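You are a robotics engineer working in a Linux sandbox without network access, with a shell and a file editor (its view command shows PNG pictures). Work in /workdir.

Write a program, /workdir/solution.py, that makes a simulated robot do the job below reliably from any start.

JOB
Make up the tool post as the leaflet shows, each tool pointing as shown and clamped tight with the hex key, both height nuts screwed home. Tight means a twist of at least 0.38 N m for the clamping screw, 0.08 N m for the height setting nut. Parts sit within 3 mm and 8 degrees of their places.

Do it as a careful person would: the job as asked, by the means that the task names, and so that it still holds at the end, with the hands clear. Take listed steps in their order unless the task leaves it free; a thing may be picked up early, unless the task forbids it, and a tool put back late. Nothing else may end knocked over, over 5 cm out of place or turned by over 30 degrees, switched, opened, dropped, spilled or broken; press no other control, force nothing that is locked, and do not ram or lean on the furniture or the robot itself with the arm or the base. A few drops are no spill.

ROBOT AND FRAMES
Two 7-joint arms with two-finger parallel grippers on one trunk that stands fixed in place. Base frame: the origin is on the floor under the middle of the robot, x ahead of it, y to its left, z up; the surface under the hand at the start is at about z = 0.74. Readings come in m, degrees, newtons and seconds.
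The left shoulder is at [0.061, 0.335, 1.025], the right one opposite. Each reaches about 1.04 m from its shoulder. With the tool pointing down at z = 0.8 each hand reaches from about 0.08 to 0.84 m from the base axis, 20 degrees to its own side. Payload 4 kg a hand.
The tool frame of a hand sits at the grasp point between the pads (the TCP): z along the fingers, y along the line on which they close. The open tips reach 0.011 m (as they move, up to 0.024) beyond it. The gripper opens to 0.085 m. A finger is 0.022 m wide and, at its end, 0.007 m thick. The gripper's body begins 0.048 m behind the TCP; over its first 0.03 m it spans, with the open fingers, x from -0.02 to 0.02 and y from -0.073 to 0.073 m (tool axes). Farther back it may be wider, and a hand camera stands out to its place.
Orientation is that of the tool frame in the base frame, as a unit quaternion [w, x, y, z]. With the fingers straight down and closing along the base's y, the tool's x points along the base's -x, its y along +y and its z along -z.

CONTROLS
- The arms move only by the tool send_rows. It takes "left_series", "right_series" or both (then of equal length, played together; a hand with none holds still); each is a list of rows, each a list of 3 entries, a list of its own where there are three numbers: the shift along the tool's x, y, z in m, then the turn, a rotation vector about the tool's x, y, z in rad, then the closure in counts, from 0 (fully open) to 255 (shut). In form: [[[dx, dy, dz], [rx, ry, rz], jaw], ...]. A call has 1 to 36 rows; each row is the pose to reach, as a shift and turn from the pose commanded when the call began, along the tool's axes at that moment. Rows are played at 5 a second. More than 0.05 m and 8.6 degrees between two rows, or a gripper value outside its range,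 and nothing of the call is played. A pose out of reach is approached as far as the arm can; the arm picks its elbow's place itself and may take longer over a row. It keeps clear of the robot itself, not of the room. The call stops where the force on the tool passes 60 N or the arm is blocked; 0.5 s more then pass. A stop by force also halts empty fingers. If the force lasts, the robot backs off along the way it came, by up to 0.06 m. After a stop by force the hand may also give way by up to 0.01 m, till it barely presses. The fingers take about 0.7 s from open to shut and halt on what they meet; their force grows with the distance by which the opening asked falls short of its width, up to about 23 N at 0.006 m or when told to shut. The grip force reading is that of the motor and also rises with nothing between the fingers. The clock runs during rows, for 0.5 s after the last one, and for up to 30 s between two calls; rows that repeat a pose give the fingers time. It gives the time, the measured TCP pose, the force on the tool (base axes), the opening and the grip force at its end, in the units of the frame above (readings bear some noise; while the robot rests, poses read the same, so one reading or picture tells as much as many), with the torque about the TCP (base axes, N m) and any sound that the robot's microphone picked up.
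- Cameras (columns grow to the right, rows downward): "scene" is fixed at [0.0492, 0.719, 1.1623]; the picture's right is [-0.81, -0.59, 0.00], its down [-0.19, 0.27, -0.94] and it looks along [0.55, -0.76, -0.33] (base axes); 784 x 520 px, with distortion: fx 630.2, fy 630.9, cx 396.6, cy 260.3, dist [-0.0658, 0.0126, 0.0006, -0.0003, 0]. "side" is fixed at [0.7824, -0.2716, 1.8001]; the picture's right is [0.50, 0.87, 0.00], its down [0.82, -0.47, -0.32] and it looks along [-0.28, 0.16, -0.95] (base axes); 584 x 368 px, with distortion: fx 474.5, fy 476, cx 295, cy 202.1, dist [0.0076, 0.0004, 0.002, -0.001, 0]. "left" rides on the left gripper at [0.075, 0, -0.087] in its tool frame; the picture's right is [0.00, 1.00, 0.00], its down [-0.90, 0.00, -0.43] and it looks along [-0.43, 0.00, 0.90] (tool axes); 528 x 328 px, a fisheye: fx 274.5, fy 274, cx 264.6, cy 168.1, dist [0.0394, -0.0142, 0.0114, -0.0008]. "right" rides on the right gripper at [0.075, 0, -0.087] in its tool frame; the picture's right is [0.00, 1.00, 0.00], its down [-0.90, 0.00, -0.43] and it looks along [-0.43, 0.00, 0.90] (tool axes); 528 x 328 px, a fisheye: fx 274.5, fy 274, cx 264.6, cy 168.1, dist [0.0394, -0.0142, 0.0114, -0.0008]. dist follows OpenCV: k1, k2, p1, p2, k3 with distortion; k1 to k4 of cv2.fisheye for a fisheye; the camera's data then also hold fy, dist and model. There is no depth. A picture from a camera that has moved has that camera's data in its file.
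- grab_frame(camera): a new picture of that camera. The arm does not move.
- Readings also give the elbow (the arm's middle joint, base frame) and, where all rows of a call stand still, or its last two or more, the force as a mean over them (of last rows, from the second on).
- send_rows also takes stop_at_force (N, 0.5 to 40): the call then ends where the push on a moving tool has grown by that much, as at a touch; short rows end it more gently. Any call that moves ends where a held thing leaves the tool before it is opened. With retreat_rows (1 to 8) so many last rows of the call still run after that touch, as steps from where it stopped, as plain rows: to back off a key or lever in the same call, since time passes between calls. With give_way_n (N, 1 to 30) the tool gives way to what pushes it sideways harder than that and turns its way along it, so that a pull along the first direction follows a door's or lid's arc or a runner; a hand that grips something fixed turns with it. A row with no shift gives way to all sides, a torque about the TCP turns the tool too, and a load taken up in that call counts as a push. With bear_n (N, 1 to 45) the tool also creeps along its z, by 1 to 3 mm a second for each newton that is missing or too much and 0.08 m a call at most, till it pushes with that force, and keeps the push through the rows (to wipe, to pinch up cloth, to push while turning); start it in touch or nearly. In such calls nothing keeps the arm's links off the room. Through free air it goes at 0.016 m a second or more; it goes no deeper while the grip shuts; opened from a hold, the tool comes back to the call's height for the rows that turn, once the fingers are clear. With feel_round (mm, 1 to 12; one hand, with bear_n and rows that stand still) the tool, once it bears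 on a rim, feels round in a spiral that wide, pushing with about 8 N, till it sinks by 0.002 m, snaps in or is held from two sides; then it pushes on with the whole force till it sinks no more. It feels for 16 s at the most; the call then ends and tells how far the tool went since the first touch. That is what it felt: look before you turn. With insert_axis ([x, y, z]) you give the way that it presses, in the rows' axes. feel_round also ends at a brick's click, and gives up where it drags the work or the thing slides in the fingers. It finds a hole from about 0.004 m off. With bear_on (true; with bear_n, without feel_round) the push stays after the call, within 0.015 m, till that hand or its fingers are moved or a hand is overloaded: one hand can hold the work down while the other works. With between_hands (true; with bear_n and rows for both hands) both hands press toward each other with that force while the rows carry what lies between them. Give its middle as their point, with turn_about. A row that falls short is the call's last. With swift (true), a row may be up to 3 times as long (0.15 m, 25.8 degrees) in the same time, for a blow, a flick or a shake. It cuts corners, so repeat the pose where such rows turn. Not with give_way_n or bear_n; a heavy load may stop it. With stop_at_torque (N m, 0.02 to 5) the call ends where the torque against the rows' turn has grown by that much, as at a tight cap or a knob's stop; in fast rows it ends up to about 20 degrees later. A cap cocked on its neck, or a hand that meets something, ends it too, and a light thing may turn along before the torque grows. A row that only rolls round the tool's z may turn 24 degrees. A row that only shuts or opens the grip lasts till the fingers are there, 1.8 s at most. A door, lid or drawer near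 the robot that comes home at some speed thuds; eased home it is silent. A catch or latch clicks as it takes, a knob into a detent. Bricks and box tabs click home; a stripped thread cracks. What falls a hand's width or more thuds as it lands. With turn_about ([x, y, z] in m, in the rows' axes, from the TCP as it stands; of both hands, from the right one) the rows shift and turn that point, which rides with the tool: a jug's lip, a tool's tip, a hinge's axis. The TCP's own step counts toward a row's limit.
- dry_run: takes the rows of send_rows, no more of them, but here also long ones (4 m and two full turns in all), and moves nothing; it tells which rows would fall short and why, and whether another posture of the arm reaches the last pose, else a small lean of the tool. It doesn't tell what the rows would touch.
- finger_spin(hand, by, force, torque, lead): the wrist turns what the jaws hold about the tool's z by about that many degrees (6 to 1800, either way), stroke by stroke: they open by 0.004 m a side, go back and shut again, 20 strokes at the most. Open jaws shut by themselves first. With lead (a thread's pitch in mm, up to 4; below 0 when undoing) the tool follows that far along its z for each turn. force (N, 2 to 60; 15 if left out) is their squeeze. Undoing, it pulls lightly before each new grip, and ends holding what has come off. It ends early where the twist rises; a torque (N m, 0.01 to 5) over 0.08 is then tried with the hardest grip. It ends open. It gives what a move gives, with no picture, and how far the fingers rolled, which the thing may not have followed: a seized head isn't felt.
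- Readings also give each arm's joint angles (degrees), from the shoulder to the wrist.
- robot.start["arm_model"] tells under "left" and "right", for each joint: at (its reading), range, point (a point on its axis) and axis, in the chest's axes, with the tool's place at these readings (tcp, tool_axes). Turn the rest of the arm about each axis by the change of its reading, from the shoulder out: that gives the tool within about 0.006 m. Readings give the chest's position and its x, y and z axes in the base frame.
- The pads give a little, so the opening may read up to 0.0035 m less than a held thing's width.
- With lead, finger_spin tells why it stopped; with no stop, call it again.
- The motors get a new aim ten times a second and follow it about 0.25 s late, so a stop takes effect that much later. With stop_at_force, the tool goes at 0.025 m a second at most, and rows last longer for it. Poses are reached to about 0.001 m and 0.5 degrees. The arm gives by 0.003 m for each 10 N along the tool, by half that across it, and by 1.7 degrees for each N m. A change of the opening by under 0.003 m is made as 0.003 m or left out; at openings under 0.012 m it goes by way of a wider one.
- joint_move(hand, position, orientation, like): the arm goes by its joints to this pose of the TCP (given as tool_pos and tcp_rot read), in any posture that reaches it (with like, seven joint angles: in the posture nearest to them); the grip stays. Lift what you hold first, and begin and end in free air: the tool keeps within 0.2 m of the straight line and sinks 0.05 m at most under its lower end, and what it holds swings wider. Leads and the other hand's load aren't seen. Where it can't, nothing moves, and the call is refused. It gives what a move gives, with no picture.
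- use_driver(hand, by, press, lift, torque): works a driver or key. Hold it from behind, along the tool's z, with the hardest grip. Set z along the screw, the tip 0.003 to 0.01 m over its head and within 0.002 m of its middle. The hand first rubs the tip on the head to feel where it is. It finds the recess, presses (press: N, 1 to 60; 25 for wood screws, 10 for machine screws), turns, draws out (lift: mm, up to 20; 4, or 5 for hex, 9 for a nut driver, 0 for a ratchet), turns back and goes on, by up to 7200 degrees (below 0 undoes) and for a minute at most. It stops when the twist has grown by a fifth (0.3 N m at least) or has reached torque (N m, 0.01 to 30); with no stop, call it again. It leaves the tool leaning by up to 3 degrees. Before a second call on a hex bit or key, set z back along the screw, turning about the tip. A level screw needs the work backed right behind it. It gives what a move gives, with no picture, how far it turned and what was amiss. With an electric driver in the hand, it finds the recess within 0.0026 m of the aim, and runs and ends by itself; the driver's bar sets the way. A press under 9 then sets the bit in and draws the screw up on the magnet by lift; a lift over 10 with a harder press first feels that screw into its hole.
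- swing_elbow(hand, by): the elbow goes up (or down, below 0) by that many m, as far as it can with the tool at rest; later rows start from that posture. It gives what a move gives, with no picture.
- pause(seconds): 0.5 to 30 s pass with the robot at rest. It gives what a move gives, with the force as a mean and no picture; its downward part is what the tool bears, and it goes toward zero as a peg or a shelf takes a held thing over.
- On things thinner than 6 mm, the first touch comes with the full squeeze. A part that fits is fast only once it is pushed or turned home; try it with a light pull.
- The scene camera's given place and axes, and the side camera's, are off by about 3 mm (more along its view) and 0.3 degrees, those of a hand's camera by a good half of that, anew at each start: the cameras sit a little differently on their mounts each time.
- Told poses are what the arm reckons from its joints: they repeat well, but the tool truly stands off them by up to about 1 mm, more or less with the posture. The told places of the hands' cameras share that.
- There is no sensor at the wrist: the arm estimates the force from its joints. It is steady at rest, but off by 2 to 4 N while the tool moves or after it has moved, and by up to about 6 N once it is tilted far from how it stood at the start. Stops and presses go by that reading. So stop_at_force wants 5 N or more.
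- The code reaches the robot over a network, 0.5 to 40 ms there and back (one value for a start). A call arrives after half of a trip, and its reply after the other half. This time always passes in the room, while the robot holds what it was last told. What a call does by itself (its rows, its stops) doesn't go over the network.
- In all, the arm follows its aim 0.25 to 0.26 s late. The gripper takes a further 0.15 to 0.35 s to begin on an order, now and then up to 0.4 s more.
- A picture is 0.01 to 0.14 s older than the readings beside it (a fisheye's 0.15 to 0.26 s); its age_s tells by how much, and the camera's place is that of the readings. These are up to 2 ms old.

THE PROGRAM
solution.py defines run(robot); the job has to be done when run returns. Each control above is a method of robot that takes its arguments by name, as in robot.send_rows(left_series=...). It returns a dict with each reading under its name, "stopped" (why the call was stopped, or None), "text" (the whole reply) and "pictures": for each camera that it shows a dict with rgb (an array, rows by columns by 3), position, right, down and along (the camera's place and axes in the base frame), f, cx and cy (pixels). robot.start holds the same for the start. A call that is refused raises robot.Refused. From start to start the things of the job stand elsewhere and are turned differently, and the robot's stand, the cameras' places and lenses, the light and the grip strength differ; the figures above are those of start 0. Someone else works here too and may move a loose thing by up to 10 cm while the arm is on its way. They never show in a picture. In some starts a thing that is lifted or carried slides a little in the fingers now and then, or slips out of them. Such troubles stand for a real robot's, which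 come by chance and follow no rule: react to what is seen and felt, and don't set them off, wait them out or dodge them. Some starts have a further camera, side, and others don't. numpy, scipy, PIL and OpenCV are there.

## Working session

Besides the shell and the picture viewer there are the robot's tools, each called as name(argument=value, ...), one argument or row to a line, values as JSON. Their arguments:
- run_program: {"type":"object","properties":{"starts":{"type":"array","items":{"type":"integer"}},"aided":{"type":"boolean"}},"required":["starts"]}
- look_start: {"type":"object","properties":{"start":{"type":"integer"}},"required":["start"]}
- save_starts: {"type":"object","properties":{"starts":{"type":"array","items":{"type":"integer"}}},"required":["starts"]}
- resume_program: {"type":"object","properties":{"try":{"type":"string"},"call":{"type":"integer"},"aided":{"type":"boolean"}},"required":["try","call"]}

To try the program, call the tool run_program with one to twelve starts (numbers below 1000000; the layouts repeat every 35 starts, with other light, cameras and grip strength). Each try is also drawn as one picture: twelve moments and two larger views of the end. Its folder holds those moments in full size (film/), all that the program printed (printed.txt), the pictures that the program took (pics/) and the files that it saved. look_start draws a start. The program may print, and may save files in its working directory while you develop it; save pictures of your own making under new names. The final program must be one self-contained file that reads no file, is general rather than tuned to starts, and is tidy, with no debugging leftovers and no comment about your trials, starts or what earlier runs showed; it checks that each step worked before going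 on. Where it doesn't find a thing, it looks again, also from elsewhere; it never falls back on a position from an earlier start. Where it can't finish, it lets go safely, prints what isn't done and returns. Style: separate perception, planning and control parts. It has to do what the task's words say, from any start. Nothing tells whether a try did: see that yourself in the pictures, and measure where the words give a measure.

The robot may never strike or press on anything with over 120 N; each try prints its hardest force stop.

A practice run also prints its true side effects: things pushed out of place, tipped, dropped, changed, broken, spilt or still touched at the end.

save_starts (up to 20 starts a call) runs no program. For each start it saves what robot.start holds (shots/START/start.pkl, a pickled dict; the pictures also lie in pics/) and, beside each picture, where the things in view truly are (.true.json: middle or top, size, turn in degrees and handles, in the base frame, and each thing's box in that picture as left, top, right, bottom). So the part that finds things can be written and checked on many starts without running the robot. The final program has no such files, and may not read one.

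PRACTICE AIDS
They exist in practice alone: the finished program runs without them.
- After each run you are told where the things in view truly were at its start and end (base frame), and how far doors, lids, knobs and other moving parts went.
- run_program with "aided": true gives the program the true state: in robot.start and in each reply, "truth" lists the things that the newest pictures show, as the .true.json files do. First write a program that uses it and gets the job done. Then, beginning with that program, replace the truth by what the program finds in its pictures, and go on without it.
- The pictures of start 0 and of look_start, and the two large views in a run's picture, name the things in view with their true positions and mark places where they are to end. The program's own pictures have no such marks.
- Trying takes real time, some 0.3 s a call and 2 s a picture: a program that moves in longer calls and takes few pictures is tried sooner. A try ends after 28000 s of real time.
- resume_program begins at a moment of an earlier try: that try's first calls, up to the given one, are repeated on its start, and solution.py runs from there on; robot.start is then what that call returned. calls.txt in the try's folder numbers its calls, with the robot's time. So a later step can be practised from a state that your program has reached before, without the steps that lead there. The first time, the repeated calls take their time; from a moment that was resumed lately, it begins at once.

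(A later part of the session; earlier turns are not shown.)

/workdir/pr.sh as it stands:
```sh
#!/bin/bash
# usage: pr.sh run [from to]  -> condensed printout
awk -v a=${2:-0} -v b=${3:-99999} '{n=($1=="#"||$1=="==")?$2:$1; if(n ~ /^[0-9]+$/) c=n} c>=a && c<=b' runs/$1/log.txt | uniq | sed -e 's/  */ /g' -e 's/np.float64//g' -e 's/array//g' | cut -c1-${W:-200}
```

```bash
cd /workdir; cat src/80_fitting.py
```

```text
# ======================================================================================================
# The job
# ======================================================================================================

class Seat:
    """The place of a part in the block's frame, as the leaflet shows it; a turn by `period` degrees leaves it the same."""

    def __init__(self, kind, side, position, yaw=0, period=360):
        self.kind, self.side = kind, side
        self.poses = [pose(np.array(position) * MM, rot(Z, yaw + more)) for more in range(0, 360, period)]
        self.T = self.poses[0]
        row = '' if kind is not SCREWS else 'far ' if position[0] > 0 else 'near '
        self.name = f'the {row}{"left" if side > 0 else "right"} {kind.name}'


SEATS = [*[Seat(PLUNGERS, side, (0, side * 41, 46), -90 * side) for side in BOTH],
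         *[Seat(SPINDLES, side, (0, side * 21, 48), 30, 60) for side in BOTH],
         *[Seat(HOLDERS, side, (0, side * 60, 30.3), 90 * side) for side in BOTH],
         *[Seat(TOOLS, side, (side * 8, side * 67.3, 39), 90 - 90 * side) for side in BOTH],
         *[Seat(SCREWS, side, (x, side * 68.5, 52), 0, 30) for side in BOTH for x in (26, -26)],
         *[Seat(NUTS, side, (0, side * 56, 76.5), 0, 30) for side in BOTH]]
SCREW_SEATS = [seat for seat in SEATS if seat.kind is SCREWS]

HOLDER_TOP = 30.3 + HOLDER_HEIGHT
SCREW_SINK, NUT_SINK, THREAD = 0.0075, 0.0073, 1.25    # how far each runs down its thread; the pitch in millimetres


class Fitter(Porter):
    """Putting each kind of part in its seat."""

    def place(self, seat):
        return self.world.block.T @ seat.T

    def fetch(self, seat, via, leads=None, height=0.0):
        """Get hold of a part for a seat; gives the arm, and the pose in the block's frame that the part is to take."""
        part = self.spare(seat.kind, self.place(seat)[:3, 3] + seat.side * 0.2 * Y)
        block = self.world.block.T
        places = [shifted(block @ T, height * Z) for T in seat.poses]
        step = self.bring(part, Goal(places, leads or fitting_leads(seat.kind), block[:3, :3] @ via))
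        return step.arm, shifted(inverse(block) @ step.T, -height * Z)

    def line_up(self, arm, T):
        """Bring the held part to a pose in the block's frame, and take a last look at both."""
        self.go(arm, arm.carrying(self.world.block.T @ T))
        view = arm.look()
        self.sight(view)
        self.gauge(arm, view)

    def insert(self, arm, T, out, mouth, depth, spiral, play=0.0015):
        """Slide the held part towards the pose T, against the direction `out` (both in the block's frame).

        It meets its hole at the distance `mouth` from there, and has to get to the distance `depth`.
        """
        self.line_up(arm, shifted(T, (mouth + 0.009) * out))
        place, out = self.world.block.T @ T, self.world.block.T[:3, :3] @ out
        start = arm.carrying(shifted(place, (mouth + 0.003) * out))
        arm.glide(start, step=0.005, rest=2)

        def short():
            return (arm.held.T - place)[:3, 3] @ out - depth

        arm.move(-short() * out, step=0.003, stop_at_force=7)
        note('insert', (inverse(self.world.block.T) @ arm.held.T)[:3, 3] / MM, short() / MM)
        for _ in range(2):
            if short() > play:
                arm.play([arm.T] * 10, bear_n=8, feel_round=spiral, insert_axis=(-out @ arm.T[:3, :3]).tolist())
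                note('felt', (inverse(self.world.block.T) @ arm.held.T)[:3, 3] / MM, short() / MM)
            if short() > play:
                arm.push(shifted(arm.T, -short() * out), 10)
        if short() > play:
            arm.move((mouth + 0.009 - depth - short()) * out, step=0.004)
            raise Trouble(f'the {arm.held.kind.name} did not go in')

    def let_go(self, arm, seat, T, slack=SLACK):
        part = arm.held
        arm.release(slack)
        part.seat, part.T = seat, self.world.block.T @ T
        return part

    def examine(self, arm, part, shift_mm, facing=None, shape=None, spot=None):
        """Look at a fitted part, or at that `shape` of it; gives the view, and its shift from the seat in the block's frame."""
        views = self.close_views(arm, part.middle if spot is None else apply(part.T, spot), 1, 0.16, facing)
        if not views:
            raise Trouble(f'the {part.kind.name} cannot be looked at')
        self.sight(views[0])
        body = Body(shape or part.shape, part.T)
        refit(body, views, shift_mm, 1, self.world.bodies([part]), (6, 4, 2.5, 1.5), slack=0.1)
        part.T, part.match = body.T, body.match
        error = (inverse(self.world.block.T) @ part.T - part.seat.T)[:3, 3]
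        note('examine', error / MM, part.match, view=views[0], bodies=[body, *self.world.bodies([part])])
        return views[0], error

    def fitted(self, seat):
        return next((part for part in self.world.parts if part.seat is seat), None)

    def fit_plunger(self, seat):
        out = seat.side * Y
        if not self.fitted(seat):
            arm, T = self.fetch(seat, 0.017 * out)
            self.insert(arm, T, out, 0.02, 0.012, 3, play=0.002)
            arm.push(shifted(arm.T, -0.005 * self.world.block.T[:3, :3] @ out), 6, step=0.002)
            note('deeper', (inverse(self.world.block.T) @ arm.held.T)[:3, 3] / MM, arm.force)
            self.let_go(arm, seat, T)
            arm.move(self.world.block.T[:3, :3] @ out * 0.022)
        self.press_flush(self.fitted(seat))

    def press_flush(self, plunger):
        """Push a plunger home with the side of the shut fingers, and see that it fills its hole."""
        block, side = self.world.block.T, plunger.seat.side
        out, face = side * block[:3, 1], apply(block, np.array([0, side * 50.9, 48]) * MM)
        arm = self.arm_near(face)
        goal = self.upright(arm, face + 0.032 * out, 0, [heading(out), heading(-out)])
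        self.go(arm, goal, 0.0)
        proud = arm.push(shifted(goal, -0.023 * out), 8) - 0.002
        note('flush', proud / MM, arm.force)
        arm.glide(goal, step=0.01)
        plunger.T = self.place(plunger.seat)
        view, _ = self.examine(arm, plunger, 0.3, out)
        warmth = view.sample(view.tint, view.project(apply(plunger.T, PLUNGER_FACE))[None])[0, :, 1].mean()
        note('warmth', warmth)
        if warmth < 0.25:
            raise Missing(plunger)
        if proud > 0.0015:
            raise Trouble('the plunger stands proud')

    def fit_spindle(self, seat):
        if not self.fitted(seat):
            arm, T = self.fetch(seat, 0.035 * Z)
            self.insert(arm, T, Z, 0.0276, arm.grasp.lead[2, 3], 3, play=0.002)
            on_flats = arm.width < 0.0145
            self.let_go(arm, seat, T)
            arm.move(0.03 * Z)
        else:
            arm, on_flats = self.arm_near(self.place(seat)[:3, 3]), False
        spindle = self.fitted(seat)
        self.examine(arm, spindle, 1)
        if spindle.match < 0.3:
            raise Missing(spindle)
        if not on_flats:
            self.square_up(spindle)

    def square_up(self, spindle):
        """Feel for the flats of a spindle's head, and turn them as the leaflet shows."""
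        place = self.place(spindle.seat)
        arm = self.arm_near(place[:3, 3])
        square = self.upright(arm, apply(place, 0.037 * Z), 0.021, [heading(place[:3, 0]) + a for a in range(0, 360, 60)], [spindle])
        self.go(arm, shifted(square, 0.02 * Z), 0.021)
        arm.push(square, 10)
        for turn in (0, 16, -16, 30, 8, -8, 23, -23):
            arm.glide(turned(square, rot(Z, turn), square[:3, 3]))
            arm.set_jaw(SHUT)
            on_flats = 0.012 < arm.width < 0.0146
            note('square', turn, arm.width / MM)
            if on_flats:
                arm.glide(square, turn=4, rest=2)
            arm.set_jaw(jaw_for(0.021))
            if on_flats:
                break
        arm.move(0.02 * Z)
        if not on_flats:
            raise Trouble('the spindle could not be turned square')

    def fit_holder(self, seat):
        if not self.fitted(seat):
            arm, T = self.fetch(seat, 0.047 * Z)
            self.insert(arm, T, Z, 0.0457, 0.006, 3, play=0.003)
            self.let_go(arm, seat, T, 0.01)
            arm.move(0.02 * Z)
        stud = apply(self.place(seat), np.array([STUD_X, 0, 55]) * MM)
        height = self.feel_height(self.arm_near(stud), stud, 12)
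        if height < -0.003:
            raise Missing(self.fitted(seat))
        if height > 0.002:
            raise Trouble('the holder has not slid home')

    def fit_tool(self, seat):
        if not self.fitted(seat):
            self.slot_tool(seat)
        tool = self.fitted(seat)
        arm = self.arm_near(self.place(seat)[:3, 3])
        for beyond in (-MM, 0.0, MM):
            self.nudge_tool(arm, tool, beyond)
            view, error = self.examine(arm, tool, (2.5, 1.5, 0.3), Z, TOOL_ENDS, INSERT[0])
            note('insert shows', insert_shows(tool, [view], ()))
            if tool.match < 0.3 or insert_shows(tool, [view], ()) < 0:
                raise Missing(tool)
            if np.linalg.norm(error) < 0.0022:
                return
        raise Trouble('the tool does not lie in its place')

    def bed_tool(self, arm, T):
        """Press the held tool on its holder's top, which lays it level in the fingers and tells how high it hangs."""
        along = arm.grasp.point[0] * X
        bed = pose(np.array([-30, np.sign(T[1, 3]) * 71, HOLDER_TOP]) * MM, T[:3, :3]) @ pose(-along)
        self.go(arm, self.world.block.T @ shifted(bed, 0.035 * Z) @ arm.grasp.T)
        view = arm.look()
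        self.sight(view)
        self.gauge(arm, view)
        bed = self.world.block.T @ bed
        slid = apply(arm.grasp.T @ arm.grip, arm.grasp.point)[0] - along[0]
        arm.glide(shifted(bed @ arm.grasp.T, 0.012 * Z), step=0.008)
        left = arm.push(shifted(bed @ arm.grasp.T, -0.004 * Z), 8, step=0.003)
        note('bed', left / MM - 4, slid / MM, arm.force)
        rise = arm.T[2, 3] - (bed @ arm.grasp.T)[2, 3]
        arm.grip = arm.first_grip = inverse(arm.grasp.T) @ pose([slid, 0, -rise])
        arm.move(0.004 * Z, step=0.002)
        if not 0.002 < left < 0.009:
            arm.move(0.03 * Z)
            self.lay_aside(arm.held)
            raise Trouble('the tool has slid in the fingers')
        return slid

    def slot_tool(self, seat):
        """Swing a tool sideways into its slot, held towards the end that faces the robot; that end goes in first."""
        end = -seat.side
        leads = {grasp: lead for grasp, lead in fitting_leads(TOOLS).items() if grasp.point[0] * end > 0}
        arm, T = self.fetch(seat, np.array([32, seat.side * 8, 63]) * MM, leads)
        slid = self.bed_tool(arm, T)
        lead = shifted(arm.grasp.lead, slid * X)
        pivot = (0.042 * end - 0.008 - lead[0, 3]) * X

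        def aside(out, yaw, rise=0.0):
            swung = shifted(lead @ turned(np.eye(4), rot(Z, -end * yaw), pivot), np.array([0, out, rise]) * MM)
            return arm.carrying(self.world.block.T @ T @ swung)

        width, clear = arm.width, aside(21, 8, 32)
        arm.glide(clear, step=0.008, turn=3)
        for rise in (0, 0.9, -0.9):
            arm.glide(aside(19, 8, rise), step=0.008, rest=2)
            left = arm.push(aside(9, 8, rise), 9)
            if left < 0.002:
                left = arm.push(aside(-0.3, -0.7, rise), 9)
            note('slot', rise, left / MM, (inverse(self.world.block.T) @ arm.held.T)[:3, 3] / MM, arm.width / MM, arm.force)
            if arm.distance(aside(-0.3, -0.7, rise)) < 0.002 and arm.width < width + 0.0006:
                self.let_go(arm, seat, T @ pose(lead[0, 3] * X))
                arm.move(0.035 * Z)
                return
            arm.glide(aside(19, 8, rise), step=0.005)
        arm.glide(clear, step=0.008)
        raise Trouble('the tool did not go into its slot')

    def nudge_tool(self, arm, tool, beyond):
        """Push a tool along its slot, away from the robot, to its place or a little beyond.

        Its square end is pushed with the shut fingers; its point is caught in a gap between them.
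        """
        block, seat = self.world.block.T, tool.seat
        end, y, gap = (-46.0, 68.3, 0.0) if seat.side > 0 else (-56.8, -67.3, 0.005)
        behind = max(0.0, (seat.T - inverse(block) @ tool.T)[0, 3])
        edge = block @ pose(np.array([end, y, 44]) * MM + beyond * X, rot(Y, -10) @ DOWN) @ pose(np.array([11, 0, -tip_reach(0)]) * MM)
        goal, back = min([edge, edge @ pose(rotation=rot(Z, 180))], key=arm.reach.strain), -(behind + 0.011) * block[:3, 0]
        self.go(arm, shifted(goal, back + 0.02 * Z), gap)
        if arm.push(shifted(goal, back), 10, step=0.01) < 0.003:
            arm.push(goal, 10)
            tool.T = shifted(self.place(seat), (arm.T - goal)[:3, 3] @ block[:3, 0] * block[:3, 0])
        note('nudged', (arm.T - goal)[:3, 3] / MM, arm.force, arm.width / MM)
        arm.play([shifted(arm.T, -0.008 * block[:3, 0] + z * Z) for z in (0, 0.01, 0.025)])

    def fit_screw(self, seat):
        height = None
        if not self.fitted(seat):
            arm, T = self.fetch(seat, 0.017 * Z, height=SCREW_SINK + MM)
            self.insert(arm, T, Z, 0.0157, SCREW_SINK - MM, 2.5, play=0.003)
            self.let_go(arm, seat, T)
            height = SCREW_SINK
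        self.run_down(self.fitted(seat), height, 0.0045, lead=1.0)

    def fit_nut(self, seat):
        height = None
        if not self.fitted(seat):
            arm, T = self.fetch(seat, 0.013 * Z, height=NUT_SINK)
            self.start_nut(arm, T)
            self.let_go(arm, seat, T)
            height = NUT_SINK - MM
        self.run_down(self.fitted(seat), height, 0.007, lead=THREAD, torque=0.17)

    def start_nut(self, arm, T):
        """Set the held nut on its stud and turn it until the thread holds against a light pull."""
        self.line_up(arm, shifted(T, 0.02 * Z))
        place = self.world.block.T @ T
        for _ in range(3):
            goal = arm.carrying(shifted(place, (NUT_SINK + 0.005) * Z))
            arm.glide(goal, step=0.005)
            arm.play([turned(goal, rot(Z, turn), place[:3, 3]) for turn in np.linspace(0, arm.roll + 150, 36)[1:]])
            arm.move(-0.007 * Z, step=0.002, stop_at_force=6)
            start = arm.T
            arm.play([shifted(turned(start, rot(Z, -8 * k), place[:3, 3]), 1.3 * MM * max(0.0, 1 - k / 18) * level(50 * k))
                      for k in range(1, 37)], bear_n=5)
            seated, before = arm.T, arm.force
            arm.move(0.004 * Z, step=0.001, stop_at_force=7)
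            rise = arm.T[2, 3] - seated[2, 3]
            note('nut', (inverse(self.world.block.T) @ seated @ arm.grip)[:3, 3] / MM, rise / MM, before, arm.force)
            if rise < 0.003:
                return
            arm.move(0.012 * Z)
            self.gauge(arm)
        raise Trouble('the nut did not catch its thread')

    def run_down(self, part, height, depth, **options):
        """Spin a screw or a nut down with the finger tips, `depth` below its top, until it bears.

        `height` is how far it has to go, if that is known.
        """
        width, length = GRASPS[part.kind][0].width + SLACK, part.shape.corners[:, 2].max()
        for _ in range(4):
            top, stopped = apply(self.place(part.seat), length * Z), None
            arm = self.arm_near(top)
            if height is not None:
                grip = self.upright(arm, top + (height - depth) * Z, width, but=[part])
                there = [a for a in self.arms if angle(a.T[:3, 2], -Z) < 5 and a.distance(grip) < 0.004]
                if there:
                    arm = there[0]
                else:
                    self.go(arm, shifted(grip, 0.02 * Z), width)
                    self.sight(arm.look())
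                    top, before = apply(self.place(part.seat), length * Z), top
                    arm.push(shifted(grip, top - before), 8)
                stopped = any(arm.twirl(1500, **options) for _ in range(4))
                arm.move(0.02 * Z)
            height = self.feel_height(arm, top)
            if height < -0.003:
                raise Missing(part)
            if stopped and height < 0.0015:
                return
        raise Trouble(f'the {part.kind.name} did not run down its thread')
```

```bash
cd /workdir; cat v/x.py; W=170 ./pr.sh 043_start2 | grep -v -E 'block|^#' | head -80
```

```text
def run(robot):
    job = restore(robot, '041_start2/c0582'); arm = job.arms[0]
    kp = job.key_poses
    for i in range(8):
        seat = SCREW_SEATS[i % 2]
        job.key_poses = lambda s, h: [turned(T, rot(Z, (i // 2) * 15 + 0), job.head(s)) for T in [kp(s, h)[np.argmin(abs(arm.reach.posture([T @ arm.grasp.T for T in kp(s, h)])[2] + 30))]]]
        try:
            head = job.engage(arm, seat)
            arm.glide(turned(arm.T, rot(Z, 4), head), turn=2, rest=2)
            note('in', (head - apply(arm.T @ arm.grip @ inverse(KEY_DOWN), np.zeros(3))) / MM)
            arm.move(0.02 * Z, step=0.002)
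        except Trouble as e: print(e)
 588 tip [-0.6 -0. 42.15] [0.42 0.68 0.7 0.33 0.42 0.42] 
 # 590 1683.3 send_rows ['stopped in row 7 (left hand): force'] [-0.5 -0.9 0.7]
 # 591 1684.7 send_rows ['stopped in row 4 (left hand): force'] [-0.9 -1.6 0.1]
 591 rim 0.99 error [-0.13 -0.04 0. ] [0.47 0.33 0. ] [-1.04 0.04 43.14] 
 595 lap 0 [-1.03 0.7 -0.01] [ 0.1 -1.6 3.7] 6.0 -0.04 
 596 lap 1 [-0.43 0.41 -0.01] [-0.7 -1.4 4.2] 6.0 -0.08 
 597 lap 2 [0.42 0.96 4.9 ] [ 1.4 -3.6 4.4] 6.0 0.06 
 598 in [-0.04 -0.08 3.9 ] 
 606 tip [-0.4 -0.1 42.15] [0.4 0.63 0.75 0.31 0.42 0.37] 
 # 608 1710.1 send_rows ['stopped in row 7 (left hand): force'] [ 0. -2.3 -0.1]
 # 609 1711.3 send_rows ['stopped in row 4 (left hand): force'] [-0.1 -2.2 0. ]
 609 rim 1.15 error [-0.23 -0.12 0. ] [-0.05 -0.09 0. ] [-0.84 0.02 43.3 ] 
 613 lap 0 [-0.87 0.99 0.11] [-1.5 -0.9 4. ] 6.0 -0.18 
 614 lap 1 [0.16 0.7 0.12] [-0.4 -2.4 4.3] 6.0 -0.09 
 615 lap 2 [0.56 0.87 0.61] [-0.9 -1.5 4.3] 6.0 -0.05 
 616 lap 3 [0.62 0.64 3.81] [-0.1 -3.2 1.4] 6.0 -0.01 
 617 in [0.11 0.21 2.96] 
the screw is not to be seen
the hand did not get to its place
 633 tip [ 3.3 -0. 42.15] [0.6 0.74 0.76 0.51 0.4 0.32] 
 # 635 1748.7 send_rows ['stopped in row 7 (left hand): force'] [ 0.2 -0.3 0.2]
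 # 636 1750.0 send_rows ['stopped in row 4 (left hand): force'] [ 0.6 -0.5 -1.2]
 636 rim 1.46 error [-0.42 0.08 0. ] [-0.29 -0. -0. ] [ 2.91 -0.08 43.6 ] 
 640 lap 0 [-0.64 1.9 3.48] [-0.9 -1.4 5.8] 6.9 0.26 
 641 in [-2.3 4.31 2.1 ] 
 649 tip [ 2.1 0.6 42.15] [0.5 0.64 0.75 0.47 0.44 0.32] 
 # 651 1772.8 send_rows ['stopped in row 6 (left hand): force'] [-0.3 -1.3 0.3]
 # 652 1774.1 send_rows ['stopped in row 4 (left hand): force'] [-0.5 -1.7 0. ]
 652 rim 1.93 error [-0.68 -0.97 0. ] [0.39 0.71 0. ] [ 1.7 1.59 44.07] 
 656 lap 0 [0.17 0.11 1. ] [-1.4 -1.4 3.7] 6.0 -0.11 
 657 lap 1 [0.14 0.32 1.18] [-2.8 -0.9 4.3] 6.0 -0.21 
 658 lap 2 [-0.32 0.6 2.9 ] [-1.2 -2.2 4.4] 6.0 -0.24 
 659 in [0.68 2.51 1.07] 
 667 tip [ 1.3 0.7 42.15] [0.48 0.74 0.63 0.62 0.4 0.33] 
 # 669 1798.6 send_rows ['stopped in row 6 (left hand): force'] [-0.9 -1.6 1.1]
 # 670 1800.0 send_rows ['stopped in row 4 (left hand): force'] [-1.3 -1.6 1. ]
 670 rim 1.69 error [-0.22 -0.08 0. ] [-0.3 0.27 -0. ] [ 0.56 0.79 43.83] 
 674 lap 0 [-0.65 0.6 1.2 ] [ 0.2 -0.8 3.8] 6.0 -0.05 
 675 lap 1 [-0.86 0.42 5. ] [ 0.6 -1.5 4.2] 6.0 0.11 
 676 in [-0.37 1.23 3.31] 
 684 tip [ 1.1 0.3 42.15] [0.34 0.75 0.75 0.41 0.43 0.3 ] 
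 # 686 1823.7 send_rows ['stopped in row 7 (left hand): force'] [ 0. -0.9 0.1]
 # 687 1824.9 send_rows ['stopped in row 4 (left hand): force'] [-0.2 -1. 0.6]
 687 rim 1.73 error [-0.34 0.03 0. ] [-0.2 -0.1 -0. ] [ 0.46 0.27 43.87] 
 691 lap 0 [-1.74 -0.33 -0.09] [-1.1 -1.2 4. ] 6.0 -0.11 
 692 lap 1 [-0.6 0.2 0.11] [-0.4 0.6 5.7] 6.0 -0.08 
 693 lap 2 [0.56 0.3 0.31] [-1.4 -1.9 5.9] 6.0 -0.12 
 694 lap 3 [-0.13 0.2 4.91] [-0.4 -1.6 4.3] 6.3 0.16 
 695 in [0.23 0.32 3.18] 
```

```bash
cd /workdir; W=170 ./pr.sh 041_start4 200 330 | head -90; cat devhooks.py | head -120
```

```text
 202 block [-0.18 0.01 -0. ] 0.81 
 202 examine [ 0.68 -0.16 -0.34] 0.78 TRUE [0.64 0.19 1.13] yaw -91.0 -150 tilt 0 1.1 
== 202 fit the left holder 0 t 323.8 wall 376 cpu 69
 202 plan holder 1.12 pick l g15 tilt13 | place l g15 tilt17
 208 inspect holder [-0.58 -0.54 0.73] 0.71 TRUE [-0.64 0.03 5.07] yaw 49.0 49 tilt 12 11.8 
 208 plan holder 1.12 pick l g15 tilt12 | place l g15 tilt17
 212 hover [-0.14 0.15 0.1 ] 0.76 TRUE [-0.63 -0.17 5. ] yaw 49.0 49 tilt 12 12.0 
 214 took 7.6 7.3 35.8 
 216 gauge [-0.72 0.12 0.01] [ 0.25 -0.43 -0.11] 0.72 TRUE [-0.32 0.3 4.97] yaw 49.0 49 tilt 11 11.4 
 216 plan holder 0.01 place l g15 tilt17
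 220 block [-0.06 -0.95 0. ] 0.77 
 220 gauge [ 0.68 -0.41 0.04] [-0.39 0.17 0.16] 0.74 TRUE [0.38 0.24 0.71] yaw 90.0 90 tilt 1 0.3 
 222 insert [ 0.04 60.56 35.4 ] -0.9 
 228 height 0.88 [-3.1 -1.9 8. ] 
== 229 fit the right holder 0 t 362.5 wall 403 cpu 71
 229 plan holder 0.26 pick r g0 tilt0 | place r g0 tilt0
 238 inspect holder [ 0.1 0.02 -0.64] 0.62 TRUE [1.07 0.76 0.52] yaw -137.0 -137 tilt 0 0.3 
 238 plan holder 0.29 pick r g0 tilt0 | place r g0 tilt0
 242 hover [0.08 0.68 0.02] 0.62 TRUE [0.87 0.26 0.57] yaw -137.0 -137 tilt 0 0.3 
 244 took 7.6 7.3 35.6 
 246 gauge [0.23 0.6 0. ] [-0.11 0.4 -0.3 ] 0.65 TRUE [1.02 0.5 0.5 ] yaw -137.0 -136 tilt 0 0.7 
 246 plan holder 0.12 place r g0 tilt0
 250 block [ 0.36 -0.09 -0. ] 0.62 
 250 slid? 0.62 0.62 
 250 gauge [-0.23 -0.73 0.01] [ 0.26 -0.44 0.38] 0.62 TRUE [0.41 1.45 0.07] yaw -91.0 -91 tilt 0 0.3 
 252 insert [ 0.64 -59.59 36.81] 0.51 
 258 height 0.82 [-0.8 -2.4 6.1] 
== 259 fit the left tool 0 t 408.8 wall 437 cpu 74
 259 plan tool 1.83 pick l g6 tilt0 | place l g6 tilt0
 269 inspect tool [-0.62 0.03 0.28] 0.73 TRUE [-1.24 0.98 -0.46] yaw -159.0 111 tilt 0 0.1 
 269 plan tool 1.79 pick l g6 tilt0 | place l g6 tilt0
 273 hover [0.65 0.03 0.06] 0.73 TRUE [-1.83 0.96 -0.58] yaw -159.0 111 tilt 0 0.0 
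 275 took 12.0 11.8 36.4 
 277 gauge [-0.28 -0.1 0.25] [0.07 0.62 0.35] 0.82 TRUE [-1.05 1.17 1.04] yaw -159.0 111 tilt 0 0.6 
 277 plan tool 1.19 place l g6 tilt0
 # 278 437.7 send_rows ['stopped in row 1 (left hand): the held thing left the tool'] [ 0.5 -0.3 1.4]
fit the left tool: a tool is not where it should be
== 278 fit the left tool 1 t 437.7 wall 456 cpu 77
 296 found [('tool', ([755.1 , 328.66, 745.28]), (0.71))] {} 
 296 plan tool inf 
 303 inspect tool [-0.38 -0.27 -0.55] 0.82 TRUE [-0.72 8.36 1.63] yaw 36.0 -67 tilt 90 177.3 
 303 plan tool inf 
 309 pushed [13.46 50.23 0. ] [13.16 46.55 0.81] 
fit the left tool: a tool is not where it should be
== 310 fit the left tool 2 t 487.6 wall 492 cpu 82
 329 found [('tool', ([760.71, 365.62, 746.45]), (0.74))] {} 
 329 plan tool 13.38 pick l g56 tilt0 | pass r g4 tilt89 @[0.5 0.01 0.98] | put r g4 tilt0 @[ 0.5 -0.06 0.74] | pick l g6 tilt0 | place l g6 tilt0


import pickle, time, os, re
np.set_printoptions(precision=2, suppress=True, linewidth=200)
_call = Arm.call
import builtins
LOG = None
def print(*a, **k):
    global LOG
    if 'dev.py' in __import__('sys').argv[0] or __import__('os').getcwd() == '/workdir': return builtins.print(*a, **k)
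    LOG = LOG or open('log.txt', 'w')
    k['flush'] = True; builtins.print(*a, **k, file=LOG)
    if isinstance(a[0], str) and not a[0].startswith((' ', '==')): builtins.print(CALLS[0], *[str(v)[:150] for v in a], flush=True)
def verdict(job):
    if job.world.home is None or 'truth' not in job.robot.start: return
    seen = {}
    for arm in job.arms:
        try: views = job.close_views(arm, job.world.block.middle, 1, 0.26)
        except Trouble: continue
        for v in views:
            for t in v.truth or []: seen[t['name'], tuple(np.round(t['centre'], 2))] = t
    job.let_be()
    block = [t for t in seen.values() if 'block' in t['name']]
    spindles = [t for t in seen.values() if 'spindle' in t['name'] and abs(t['centre'][2] - 0.81) < 0.01]
    B = job.world.block.T
    if block: B = pose([*block[0]['centre'][:2], BENCH], B[:3, :3])
    elif len(spindles) == 2: B = pose([*np.mean([t['centre'][:2] for t in spindles], 0), BENCH], B[:3, :3])
    out = []
    for seat in SEATS[2:]:
        c = apply(B @ seat.T, seat.kind.shape.corners); c = (c.min(0) + c.max(0)) / 2
        ts = [t for t in seen.values() if seat.kind.name in t['name'] and ('holder' in t['name']) == (seat.kind is HOLDERS) and 'board' not in t['name']]
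        t = min(ts, key=lambda t: np.linalg.norm(t['centre'] - c), default=None)
        if t is None: out.append(seat.name[4:] + ' unseen'); continue
        d = (t['centre'] - c) @ B[:3, :3] / MM
        turn = 0 if seat.kind.round else min(abs(wrap(t['yaw'] - heading((B @ T)[:3, 0]) - {TOOLS: 90}.get(seat.kind, 0))) for T in seat.poses) if seat.kind is not SPINDLES else abs((t['yaw'] - heading(B[:3, 0])) % 60 - 30)
        if np.linalg.norm(d) > 2.2 or turn > 5 or t['tilt'] > 3: out.append('%s %s turn %d tilt %d' % (seat.name[4:], np.round(d, 1), turn, t['tilt']))
    print('VERDICT', 'fine' if not out else out, 'wall', round(time.time() - T0))
SHOTS = []
CALLS = [0]
T0 = time.time()
def look(self, name=''):
    r = self.robot.grab_frame(camera=self.side); pic = r['pictures'][self.side]
    CALLS[0] += 1
    pickle.dump({'pic': pic, 'side': self.side, 'T': self.T, 'width': self.width, 'name': name, 'mount': self.mount}, open('s%04d.pkl' % CALLS[0], 'wb'))
    v = self.view(pic); v.number = CALLS[0]; v.truth = r.get('truth')
    return v
def call(self, control, **a):
    CALLS[0] += 1
    try:
        return _call(self, control, **a)
    except Trouble as e:
        if 'refused' in str(e): CALLS[0] -= 1
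        raise
    finally:
        r = self.readings
        ex = [l for l in r['text'].split('\n') if l and not l.startswith(('left_', 'right_', 'chest', 't:')) and 'joints allow' not in l]
        ex = [l.split('; the commanded')[0].replace('the force on the tool changed by as much as was asked', 'force') for l in ex]
        if ex: print('  #', CALLS[0], r.get('t'), control, ex, self.force)
Arm.look, Arm.call = look, call
GLOBALS = {'block': BLOCK, 'rest': REST, 'leaflet': LEAFLET, 'L': BOARDS[1], 'R': BOARDS[-1], **{'shape ' + k.name: k.shape for k in KINDS}, **{'kind ' + k.name: k for k in KINDS},
           **{s.name: s for s in SEATS}, **{f'grasp {k.name} {i}': g for k in KINDS for i, g in enumerate(GRASPS[k])}}
CLASSES = {c.__name__: c for c in (Job, Arm, World, Body, Part, Reach)}
def save(job, name, step=None):
    ids = {id(v): k for k, v in GLOBALS.items()}; ids[id(job.robot)] = 'robot'; ids.update({id(c): 'class ' + n for n, c in CLASSES.items()}); ids[id(job.arms[0].readings)] = 'readings'
    class P(pickle.Pickler):
        def persistent_id(self, o): return 'view' if isinstance(o, View) else ids.get(id(o))
    with open(name + '.state', 'wb') as f: P(f).dump((job, CALLS[0], step, {k: v for k, v in job.arms[0].readings.items() if k not in ('pictures', 'truth')}))
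def restore(robot, path):
    readings = {}
    class U(pickle.Unpickler):
        def persistent_load(self, k): return {'robot': robot, 'view': None, 'readings': readings}[k] if k in ('robot', 'view', 'readings') else CLASSES[k[6:]] if k.startswith('class ') else GLOBALS[k]
    job, CALLS[0], step, old = U(open('/workdir/runs/' + path + '.state', 'rb')).load()
    readings.update(old)
    if robot: readings.update(robot.start)
    for p in job.world.parts: p.views = []
    job.step = step
    if not hasattr(job.world, 'key_home'): job.world.key_home = getattr(job, 'key_home', None); job.key_used = job.world.key_home is not None
    return job
def resume(robot, path, last=None):
    job = restore(robot, path)
    names = [n for n, _ in job.steps()]
    if last:
        steps = job.steps()[:names.index(last) + 1]; job.steps = lambda: steps
    job.carry_out(names.index(job.step))
    if not last: verdict(job)
def show(view, bodies, name, half=None, size=400):
    uv = view.project(apply(bodies[0].T, bodies[0].shape.corners)); c = (uv.min(0) + uv.max(0)) / 2; h = half or max((uv.max(0) - uv.min(0)).max() / 2 * 1.5, 30)
    s = size / 2 / h; M = np.array([[s, 0, size / 2 - s * c[0]], [0, s, size / 2 - s * c[1]]])
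    im = cv2.warpAffine(view.rgb[:, :, ::-1].copy(), M, (size, size), flags=cv2.INTER_CUBIC); im = (255 * (im / 255.) ** 0.7).astype(np.uint8)
    for b in bodies[:1] + [b for b in bodies[1:] if np.linalg.norm(b.middle - bodies[0].middle) < 0.12]:
        t = Trace(b, view, 2, [o for o in bodies if o is not b])
        for p, k in zip(t.pixels, t.match()): cv2.circle(im, tuple(np.round((s * (p - c) + size / 2) * 16).astype(int).tolist()), 14, (0, int(255 * k), int(255 * (1 - k))), -1, cv2.LINE_AA, 4)
    cv2.putText(im, '%d %s' % (CALLS[0], name), (3, 14), 0, 0.5, (0, 255, 255), 1)
    cv2.imwrite('o%04d_%s.jpg' % (CALLS[0], name.replace(' ', '_')), im)
def desc(steps): return ' | '.join('%s %s g%d tilt%d'%(s.action,s.arm.side[0],[k for k in GRASPS.values() if s.grasp in k][0].index(s.grasp),angle((s.T@s.grasp.T)[:3,2],-Z))+(' @%s'%np.round(s.T[:3,3],2) if s.action in('put','pass') else '') for s in steps)
def note(name, *values, view=None, bodies=(), steps=None, job=None):
    if job:
        print('==', CALLS[0], *values, 't', job.arms[0].readings['t'], 'wall', round(time.time() - T0), 'cpu', round(time.process_time()), flush=True)
        steps = vars(job).pop('steps', None)
        if values[0] in dict(job.steps()): save(job, 'c%04d' % CALLS[0], values[0])
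        if steps: job.steps = steps
        return
    if view is not None and getattr(view, 'truth', None) and name != 'block':
        b = bodies[0]; c = apply(b.T, b.shape.corners); c = (c.min(0) + c.max(0)) / 2
        ts = [t for t in view.truth if {'ends': 'tool'}.get(b.shape.name, b.shape.name) in t['name'] and ('holder' in t['name']) == (b.shape.name == 'holder') and 'board' not in t['name']]
        if ts:
            t = min(ts, key=lambda t: np.linalg.norm(t['centre'] - c))
            values = (*values, 'TRUE', (t['centre'] - c) / MM, 'yaw', t['yaw'], round(heading(b.T[:3, 0])), 'tilt', t['tilt'], round(angle(b.T[:3, 2], Z), 1))
    print('  ', CALLS[0], name, *[round(float(v), 2) if isinstance(v, (float, np.floating)) else v for v in values], desc(steps) if steps else '', flush=True)
    if view is not None: show(view, bodies, name)
def truth(arm, name, radius=0.12):
    r = arm.robot.grab_frame(camera=arm.side); CALLS[0] += 1
    for t in r.get('truth') or []:
        if name in t['name'] and np.linalg.norm(np.array(t['centre'][:2]) - arm.T[:2, 3]) < radius: print('   truth', t['name'], t['centre'], t['yaw'], t['tilt'])
def nearest(w, kind, xy):
    return min((p for p in w.parts if p.kind is kind), key=lambda p: np.linalg.norm(p.middle[:2] - xy))
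def rel(crew, T): return (inverse(crew.world.block.T) @ T)[:3, 3] / MM
def at(crew, x, y, z, yaw=0): return crew.world.block.T @ pose(np.array([x, y, z]) * MM, rot(Z, yaw))
```

```bash
cd /workdir; W=190 ./pr.sh 041_start4 329 660 | grep -v ' block ' | head -120
```

```text
 329 found [('tool', ([760.71, 365.62, 746.45]), (0.74))] {} 
 329 plan tool 13.38 pick l g56 tilt0 | pass r g4 tilt89 @[0.5 0.01 0.98] | put r g4 tilt0 @[ 0.5 -0.06 0.74] | pick l g6 tilt0 | place l g6 tilt0
 336 inspect tool [-0.84 0.98 -1.25] 0.71 TRUE [-0.35 0.94 1.18] yaw 65.0 119 tilt 90 176.5 
 336 plan tool 13.83 pick l g44 tilt3 | pass r g0 tilt90 @[0.5 0.01 0.99] | put r g0 tilt0 @[ 0.5 -0.06 0.74] | pick l g6 tilt0 | place l g6 tilt0
 340 hover [ 2.29 -1.61 -0.29] 0.79 TRUE [-2.19 1.57 -0.29] yaw 65.0 118 tilt 90 178.2 
 342 took 12.0 11.9 35.3 
 344 gauge [0.32 0.21 0.29] [0.04 0.2 0.46] 0.7 TRUE [-2.4 2.27 0.02] yaw 137.0 118 tilt 90 178.3 
 344 plan tool 12.61 pass r g0 tilt90 @[0.5 0.01 0.99] | put r g0 tilt0 @[ 0.5 -0.06 0.74] | pick l g6 tilt0 | place l g6 tilt0
 352 slid? 0.63 0.65 
 352 gauge [-0.03 0.29 3.03] [-1.95 2.47 -1.02] 0.63 TRUE [1.35 0.79 1.58] yaw 91.0 -10 tilt 76 92.9 
 356 took 12.0 11.8 [ 2.6 -0.7 2.6] [-0.4 0.2 -2.1] 
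 359 gauge [0.13 0.38 0.26] [ 0.09 -0.24 -0.42] 0.6 TRUE [1.14 0.51 1.66] yaw 91.0 -11 tilt 75 93.2 
 359 plan tool 6.61 put r g0 tilt0 @[ 0.5 -0.06 0.74] | pick l g6 tilt0 | place l g6 tilt0
 364 gauge [-0.81 0.39 -0.87] [-0.08 1.22 -0.02] 0.69 TRUE [-2.86 2.41 -0.91] yaw -25.0 120 tilt 90 1.0 
 368 plan tool 1.6 pick l g6 tilt0 | place l g6 tilt0
 378 inspect tool [-0.47 1.12 0.02] 0.81 TRUE [-3.07 1.34 -0.52] yaw -6.0 120 tilt 90 0.0 
 378 plan tool 1.6 pick l g6 tilt0 | place l g6 tilt0
 382 hover [ 0.2 -0.26 0.06] 0.69 TRUE [-3.3 1.58 -0.58] yaw -6.0 120 tilt 90 0.0 
 384 took 12.0 11.8 35.3 
 386 gauge [-0.44 -0.11 -0.68] [ 0.04 -0.89 -0.06] 0.59 TRUE [-2.52 0.77 -0.71] yaw 65.0 120 tilt 90 1.1 
 386 plan tool 1.19 place l g6 tilt0
 390 gauge [ 0.83 -0.47 0.61] [-0.02 0.52 0.26] 0.61 TRUE [ 0.56 0.71 -0.4 ] yaw 11.0 0 tilt 90 0.6 
 # 392 621.7 send_rows ['stopped in row 6 (left hand): force'] [-0.3 -1. 0.6]
 # 393 623.0 send_rows ['stopped in row 2 (left hand): force'] [-0.3 -0.1 0.5]
 393 bed 1.25 -0.32 [-0.3 -0.1 0.5] 
 398 slot 0 0.38 [-28.14 67.01 39.93] 12.0 [-0.7 -1.3 -1.1] 
 404 nudged [-0.3 -0.22 0.4 ] [ 1.4 -2.2 0.2] 0.0 
 409 examine [ 6.15 0.25 -0.06] 0.27 TRUE [-7.55 -0.93 1.5 ] yaw -96.0 -1 tilt 90 0.2 
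 409 insert shows -0.93 
fit the left tool: a tool is not where it should be
== 409 fit the left tool 3 t 648.6 wall 607 cpu 93
 428 found [] {'tool': 1} 
 478 found [('tool', ([821. , 194.11, 762.16]), (0.44))] {} 
 478 plan tool inf 
 487 inspect tool [-3.21 -2.16 -3.09] 0.22 TRUE [-157.37 -95.4 28.48] yaw -96.0 -175 tilt 90 144.7 
fit the left tool: a tool is not where it should be
== 487 fit the left tool 4 t 746.3 wall 685 cpu 110
 501 found [] {'tool': 1} 
 551 found [] {'tool': 1} 
 551 plan tool 8.89 pick r g39 tilt5 | pass l g6 tilt65 @[ 0.5 -0.01 0.96] | place l g6 tilt0
 558 inspect tool [-0.46 -0.12 -1.49] 0.71 TRUE [ 0.69 0.3 -0.3 ] yaw 90.0 -61 tilt 87 87.9 
 558 plan tool 13.38 pick r g33 tilt6 | pass l g21 tilt50 @[ 0.38 -0. 0.97] | put l g21 tilt0 @[ 0.5 -0.06 0.74] | pick l g6 tilt0 | place l g6 tilt0
 561 hover [-0.12 0.26 0.26] 0.67 TRUE [ 0.79 0.11 -0.54] yaw 90.0 -61 tilt 87 87.9 
 563 took 12.0 11.9 35.7 
 565 gauge [ 0.46 -0.51 0.15] [-0.26 -0.76 -0.11] 0.65 TRUE [ 0.57 -0.33 -0.72] yaw 94.0 -61 tilt 87 88.3 
 565 plan tool 13.25 pass l g21 tilt50 @[ 0.38 -0. 0.97] | put l g21 tilt0 @[ 0.5 -0.06 0.74] | pick l g6 tilt0 | place l g6 tilt0
 573 gauge [-0.83 -0.61 1.16] [ 0.29 1.25 -0.61] 0.69 TRUE [ 1.12 0.38 -2.1 ] yaw 111.0 -1 tilt 49 49.5 
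 577 took 12.0 11.9 [ 0.3 -1.6 -0.8] [ 1.9 0.2 -1.6] 
 580 gauge [ 0.38 -0.11 0.69] [ 0. 0.63 -0.37] 0.65 TRUE [ 1.05 0.71 -0.78] yaw 111.0 0 tilt 49 49.1 
 580 plan tool 6.61 put l g21 tilt0 @[ 0.5 -0.06 0.74] | pick l g6 tilt0 | place l g6 tilt0
 585 gauge [-0.09 0.24 -0.58] [-0.2 -0.61 0.5 ] 0.68 TRUE [-2.04 -1.67 0.56] yaw -30.0 -121 tilt 1 0.6 
 589 plan tool 1.61 pick l g6 tilt0 | place l g6 tilt0
 597 inspect tool [-0.2 -0.05 -0.02] 0.82 TRUE [-2.36 -1.43 -0.48] yaw -30.0 -120 tilt 0 0.2 
 597 plan tool 1.62 pick l g6 tilt0 | place l g6 tilt0
 601 hover [-0.57 -0.47 0.16] 0.74 TRUE [-1.8 -0.99 -0.54] yaw -30.0 -120 tilt 0 0.2 
 603 took 12.0 11.8 35.7 
 605 gauge [ 0.33 -0.57 0.3 ] [0.08 0.31 0.03] 0.7 TRUE [-1.38 -2.01 0.02] yaw -30.0 -120 tilt 0 0.4 
 605 plan tool 1.2 place l g6 tilt0
 609 gauge [0.27 0.1 0.28] [-0.12 0.32 -0.04] 0.69 TRUE [0.25 0.35 0.87] yaw 90.0 0 tilt 1 0.7 
 # 611 916.8 send_rows ['stopped in row 6 (left hand): force'] [-1.3 -0.2 0.3]
 612 bed 1.54 -0.57 [-2.4 0.8 7.4] 
 616 slot 0 2.51 [-28.4 80.94 39.75] 12.0 [ 0.1 3.9 -0.9] 
 619 slot 0.9 2.7 [-28.28 81.07 40.64] 12.0 [-1.8 4.6 -0.2] 
 622 slot -0.9 2.4 [-28.54 80.96 40.02] 12.0 [-1.6 4.6 -1.2] 
fit the left tool: the tool did not go into its slot
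== 624 put down what is held 0 t 932.0 wall 821 cpu 128
 624 plan tool 0.01 place l g6 tilt0
 628 gauge [-0.43 0.36 -0.55] [ 0.07 -0.67 0.21] 0.77 TRUE [ 0.16 -0.26 0.83] yaw -180.0 90 tilt 0 0.6 
== 632 take the left hand away 0 t 943.1 wall 830 cpu 130
== 635 take the right hand away 0 t 947.4 wall 831 cpu 130
Not done: fit the left tool, fit the right tool, fit the far left screw, fit the near left screw, fit the far right screw, fit the near right screw, tighten the far left screw, tighten the n
== 643 take the left hand away 0 t 962.7 wall 839 cpu 131
== 643 take the right hand away 0 t 962.7 wall 839 cpu 131
VERDICT ['left tool [-1.1 -0.3 0.5] turn 177 tilt 90', 'right tool [ 8. 67.3 -4.5] turn 0 tilt 0', 'far left screw [-101.3 181.4 -41.2] turn 0 tilt 0', 'near left screw [-49.3 181.4 -41.2] t
```

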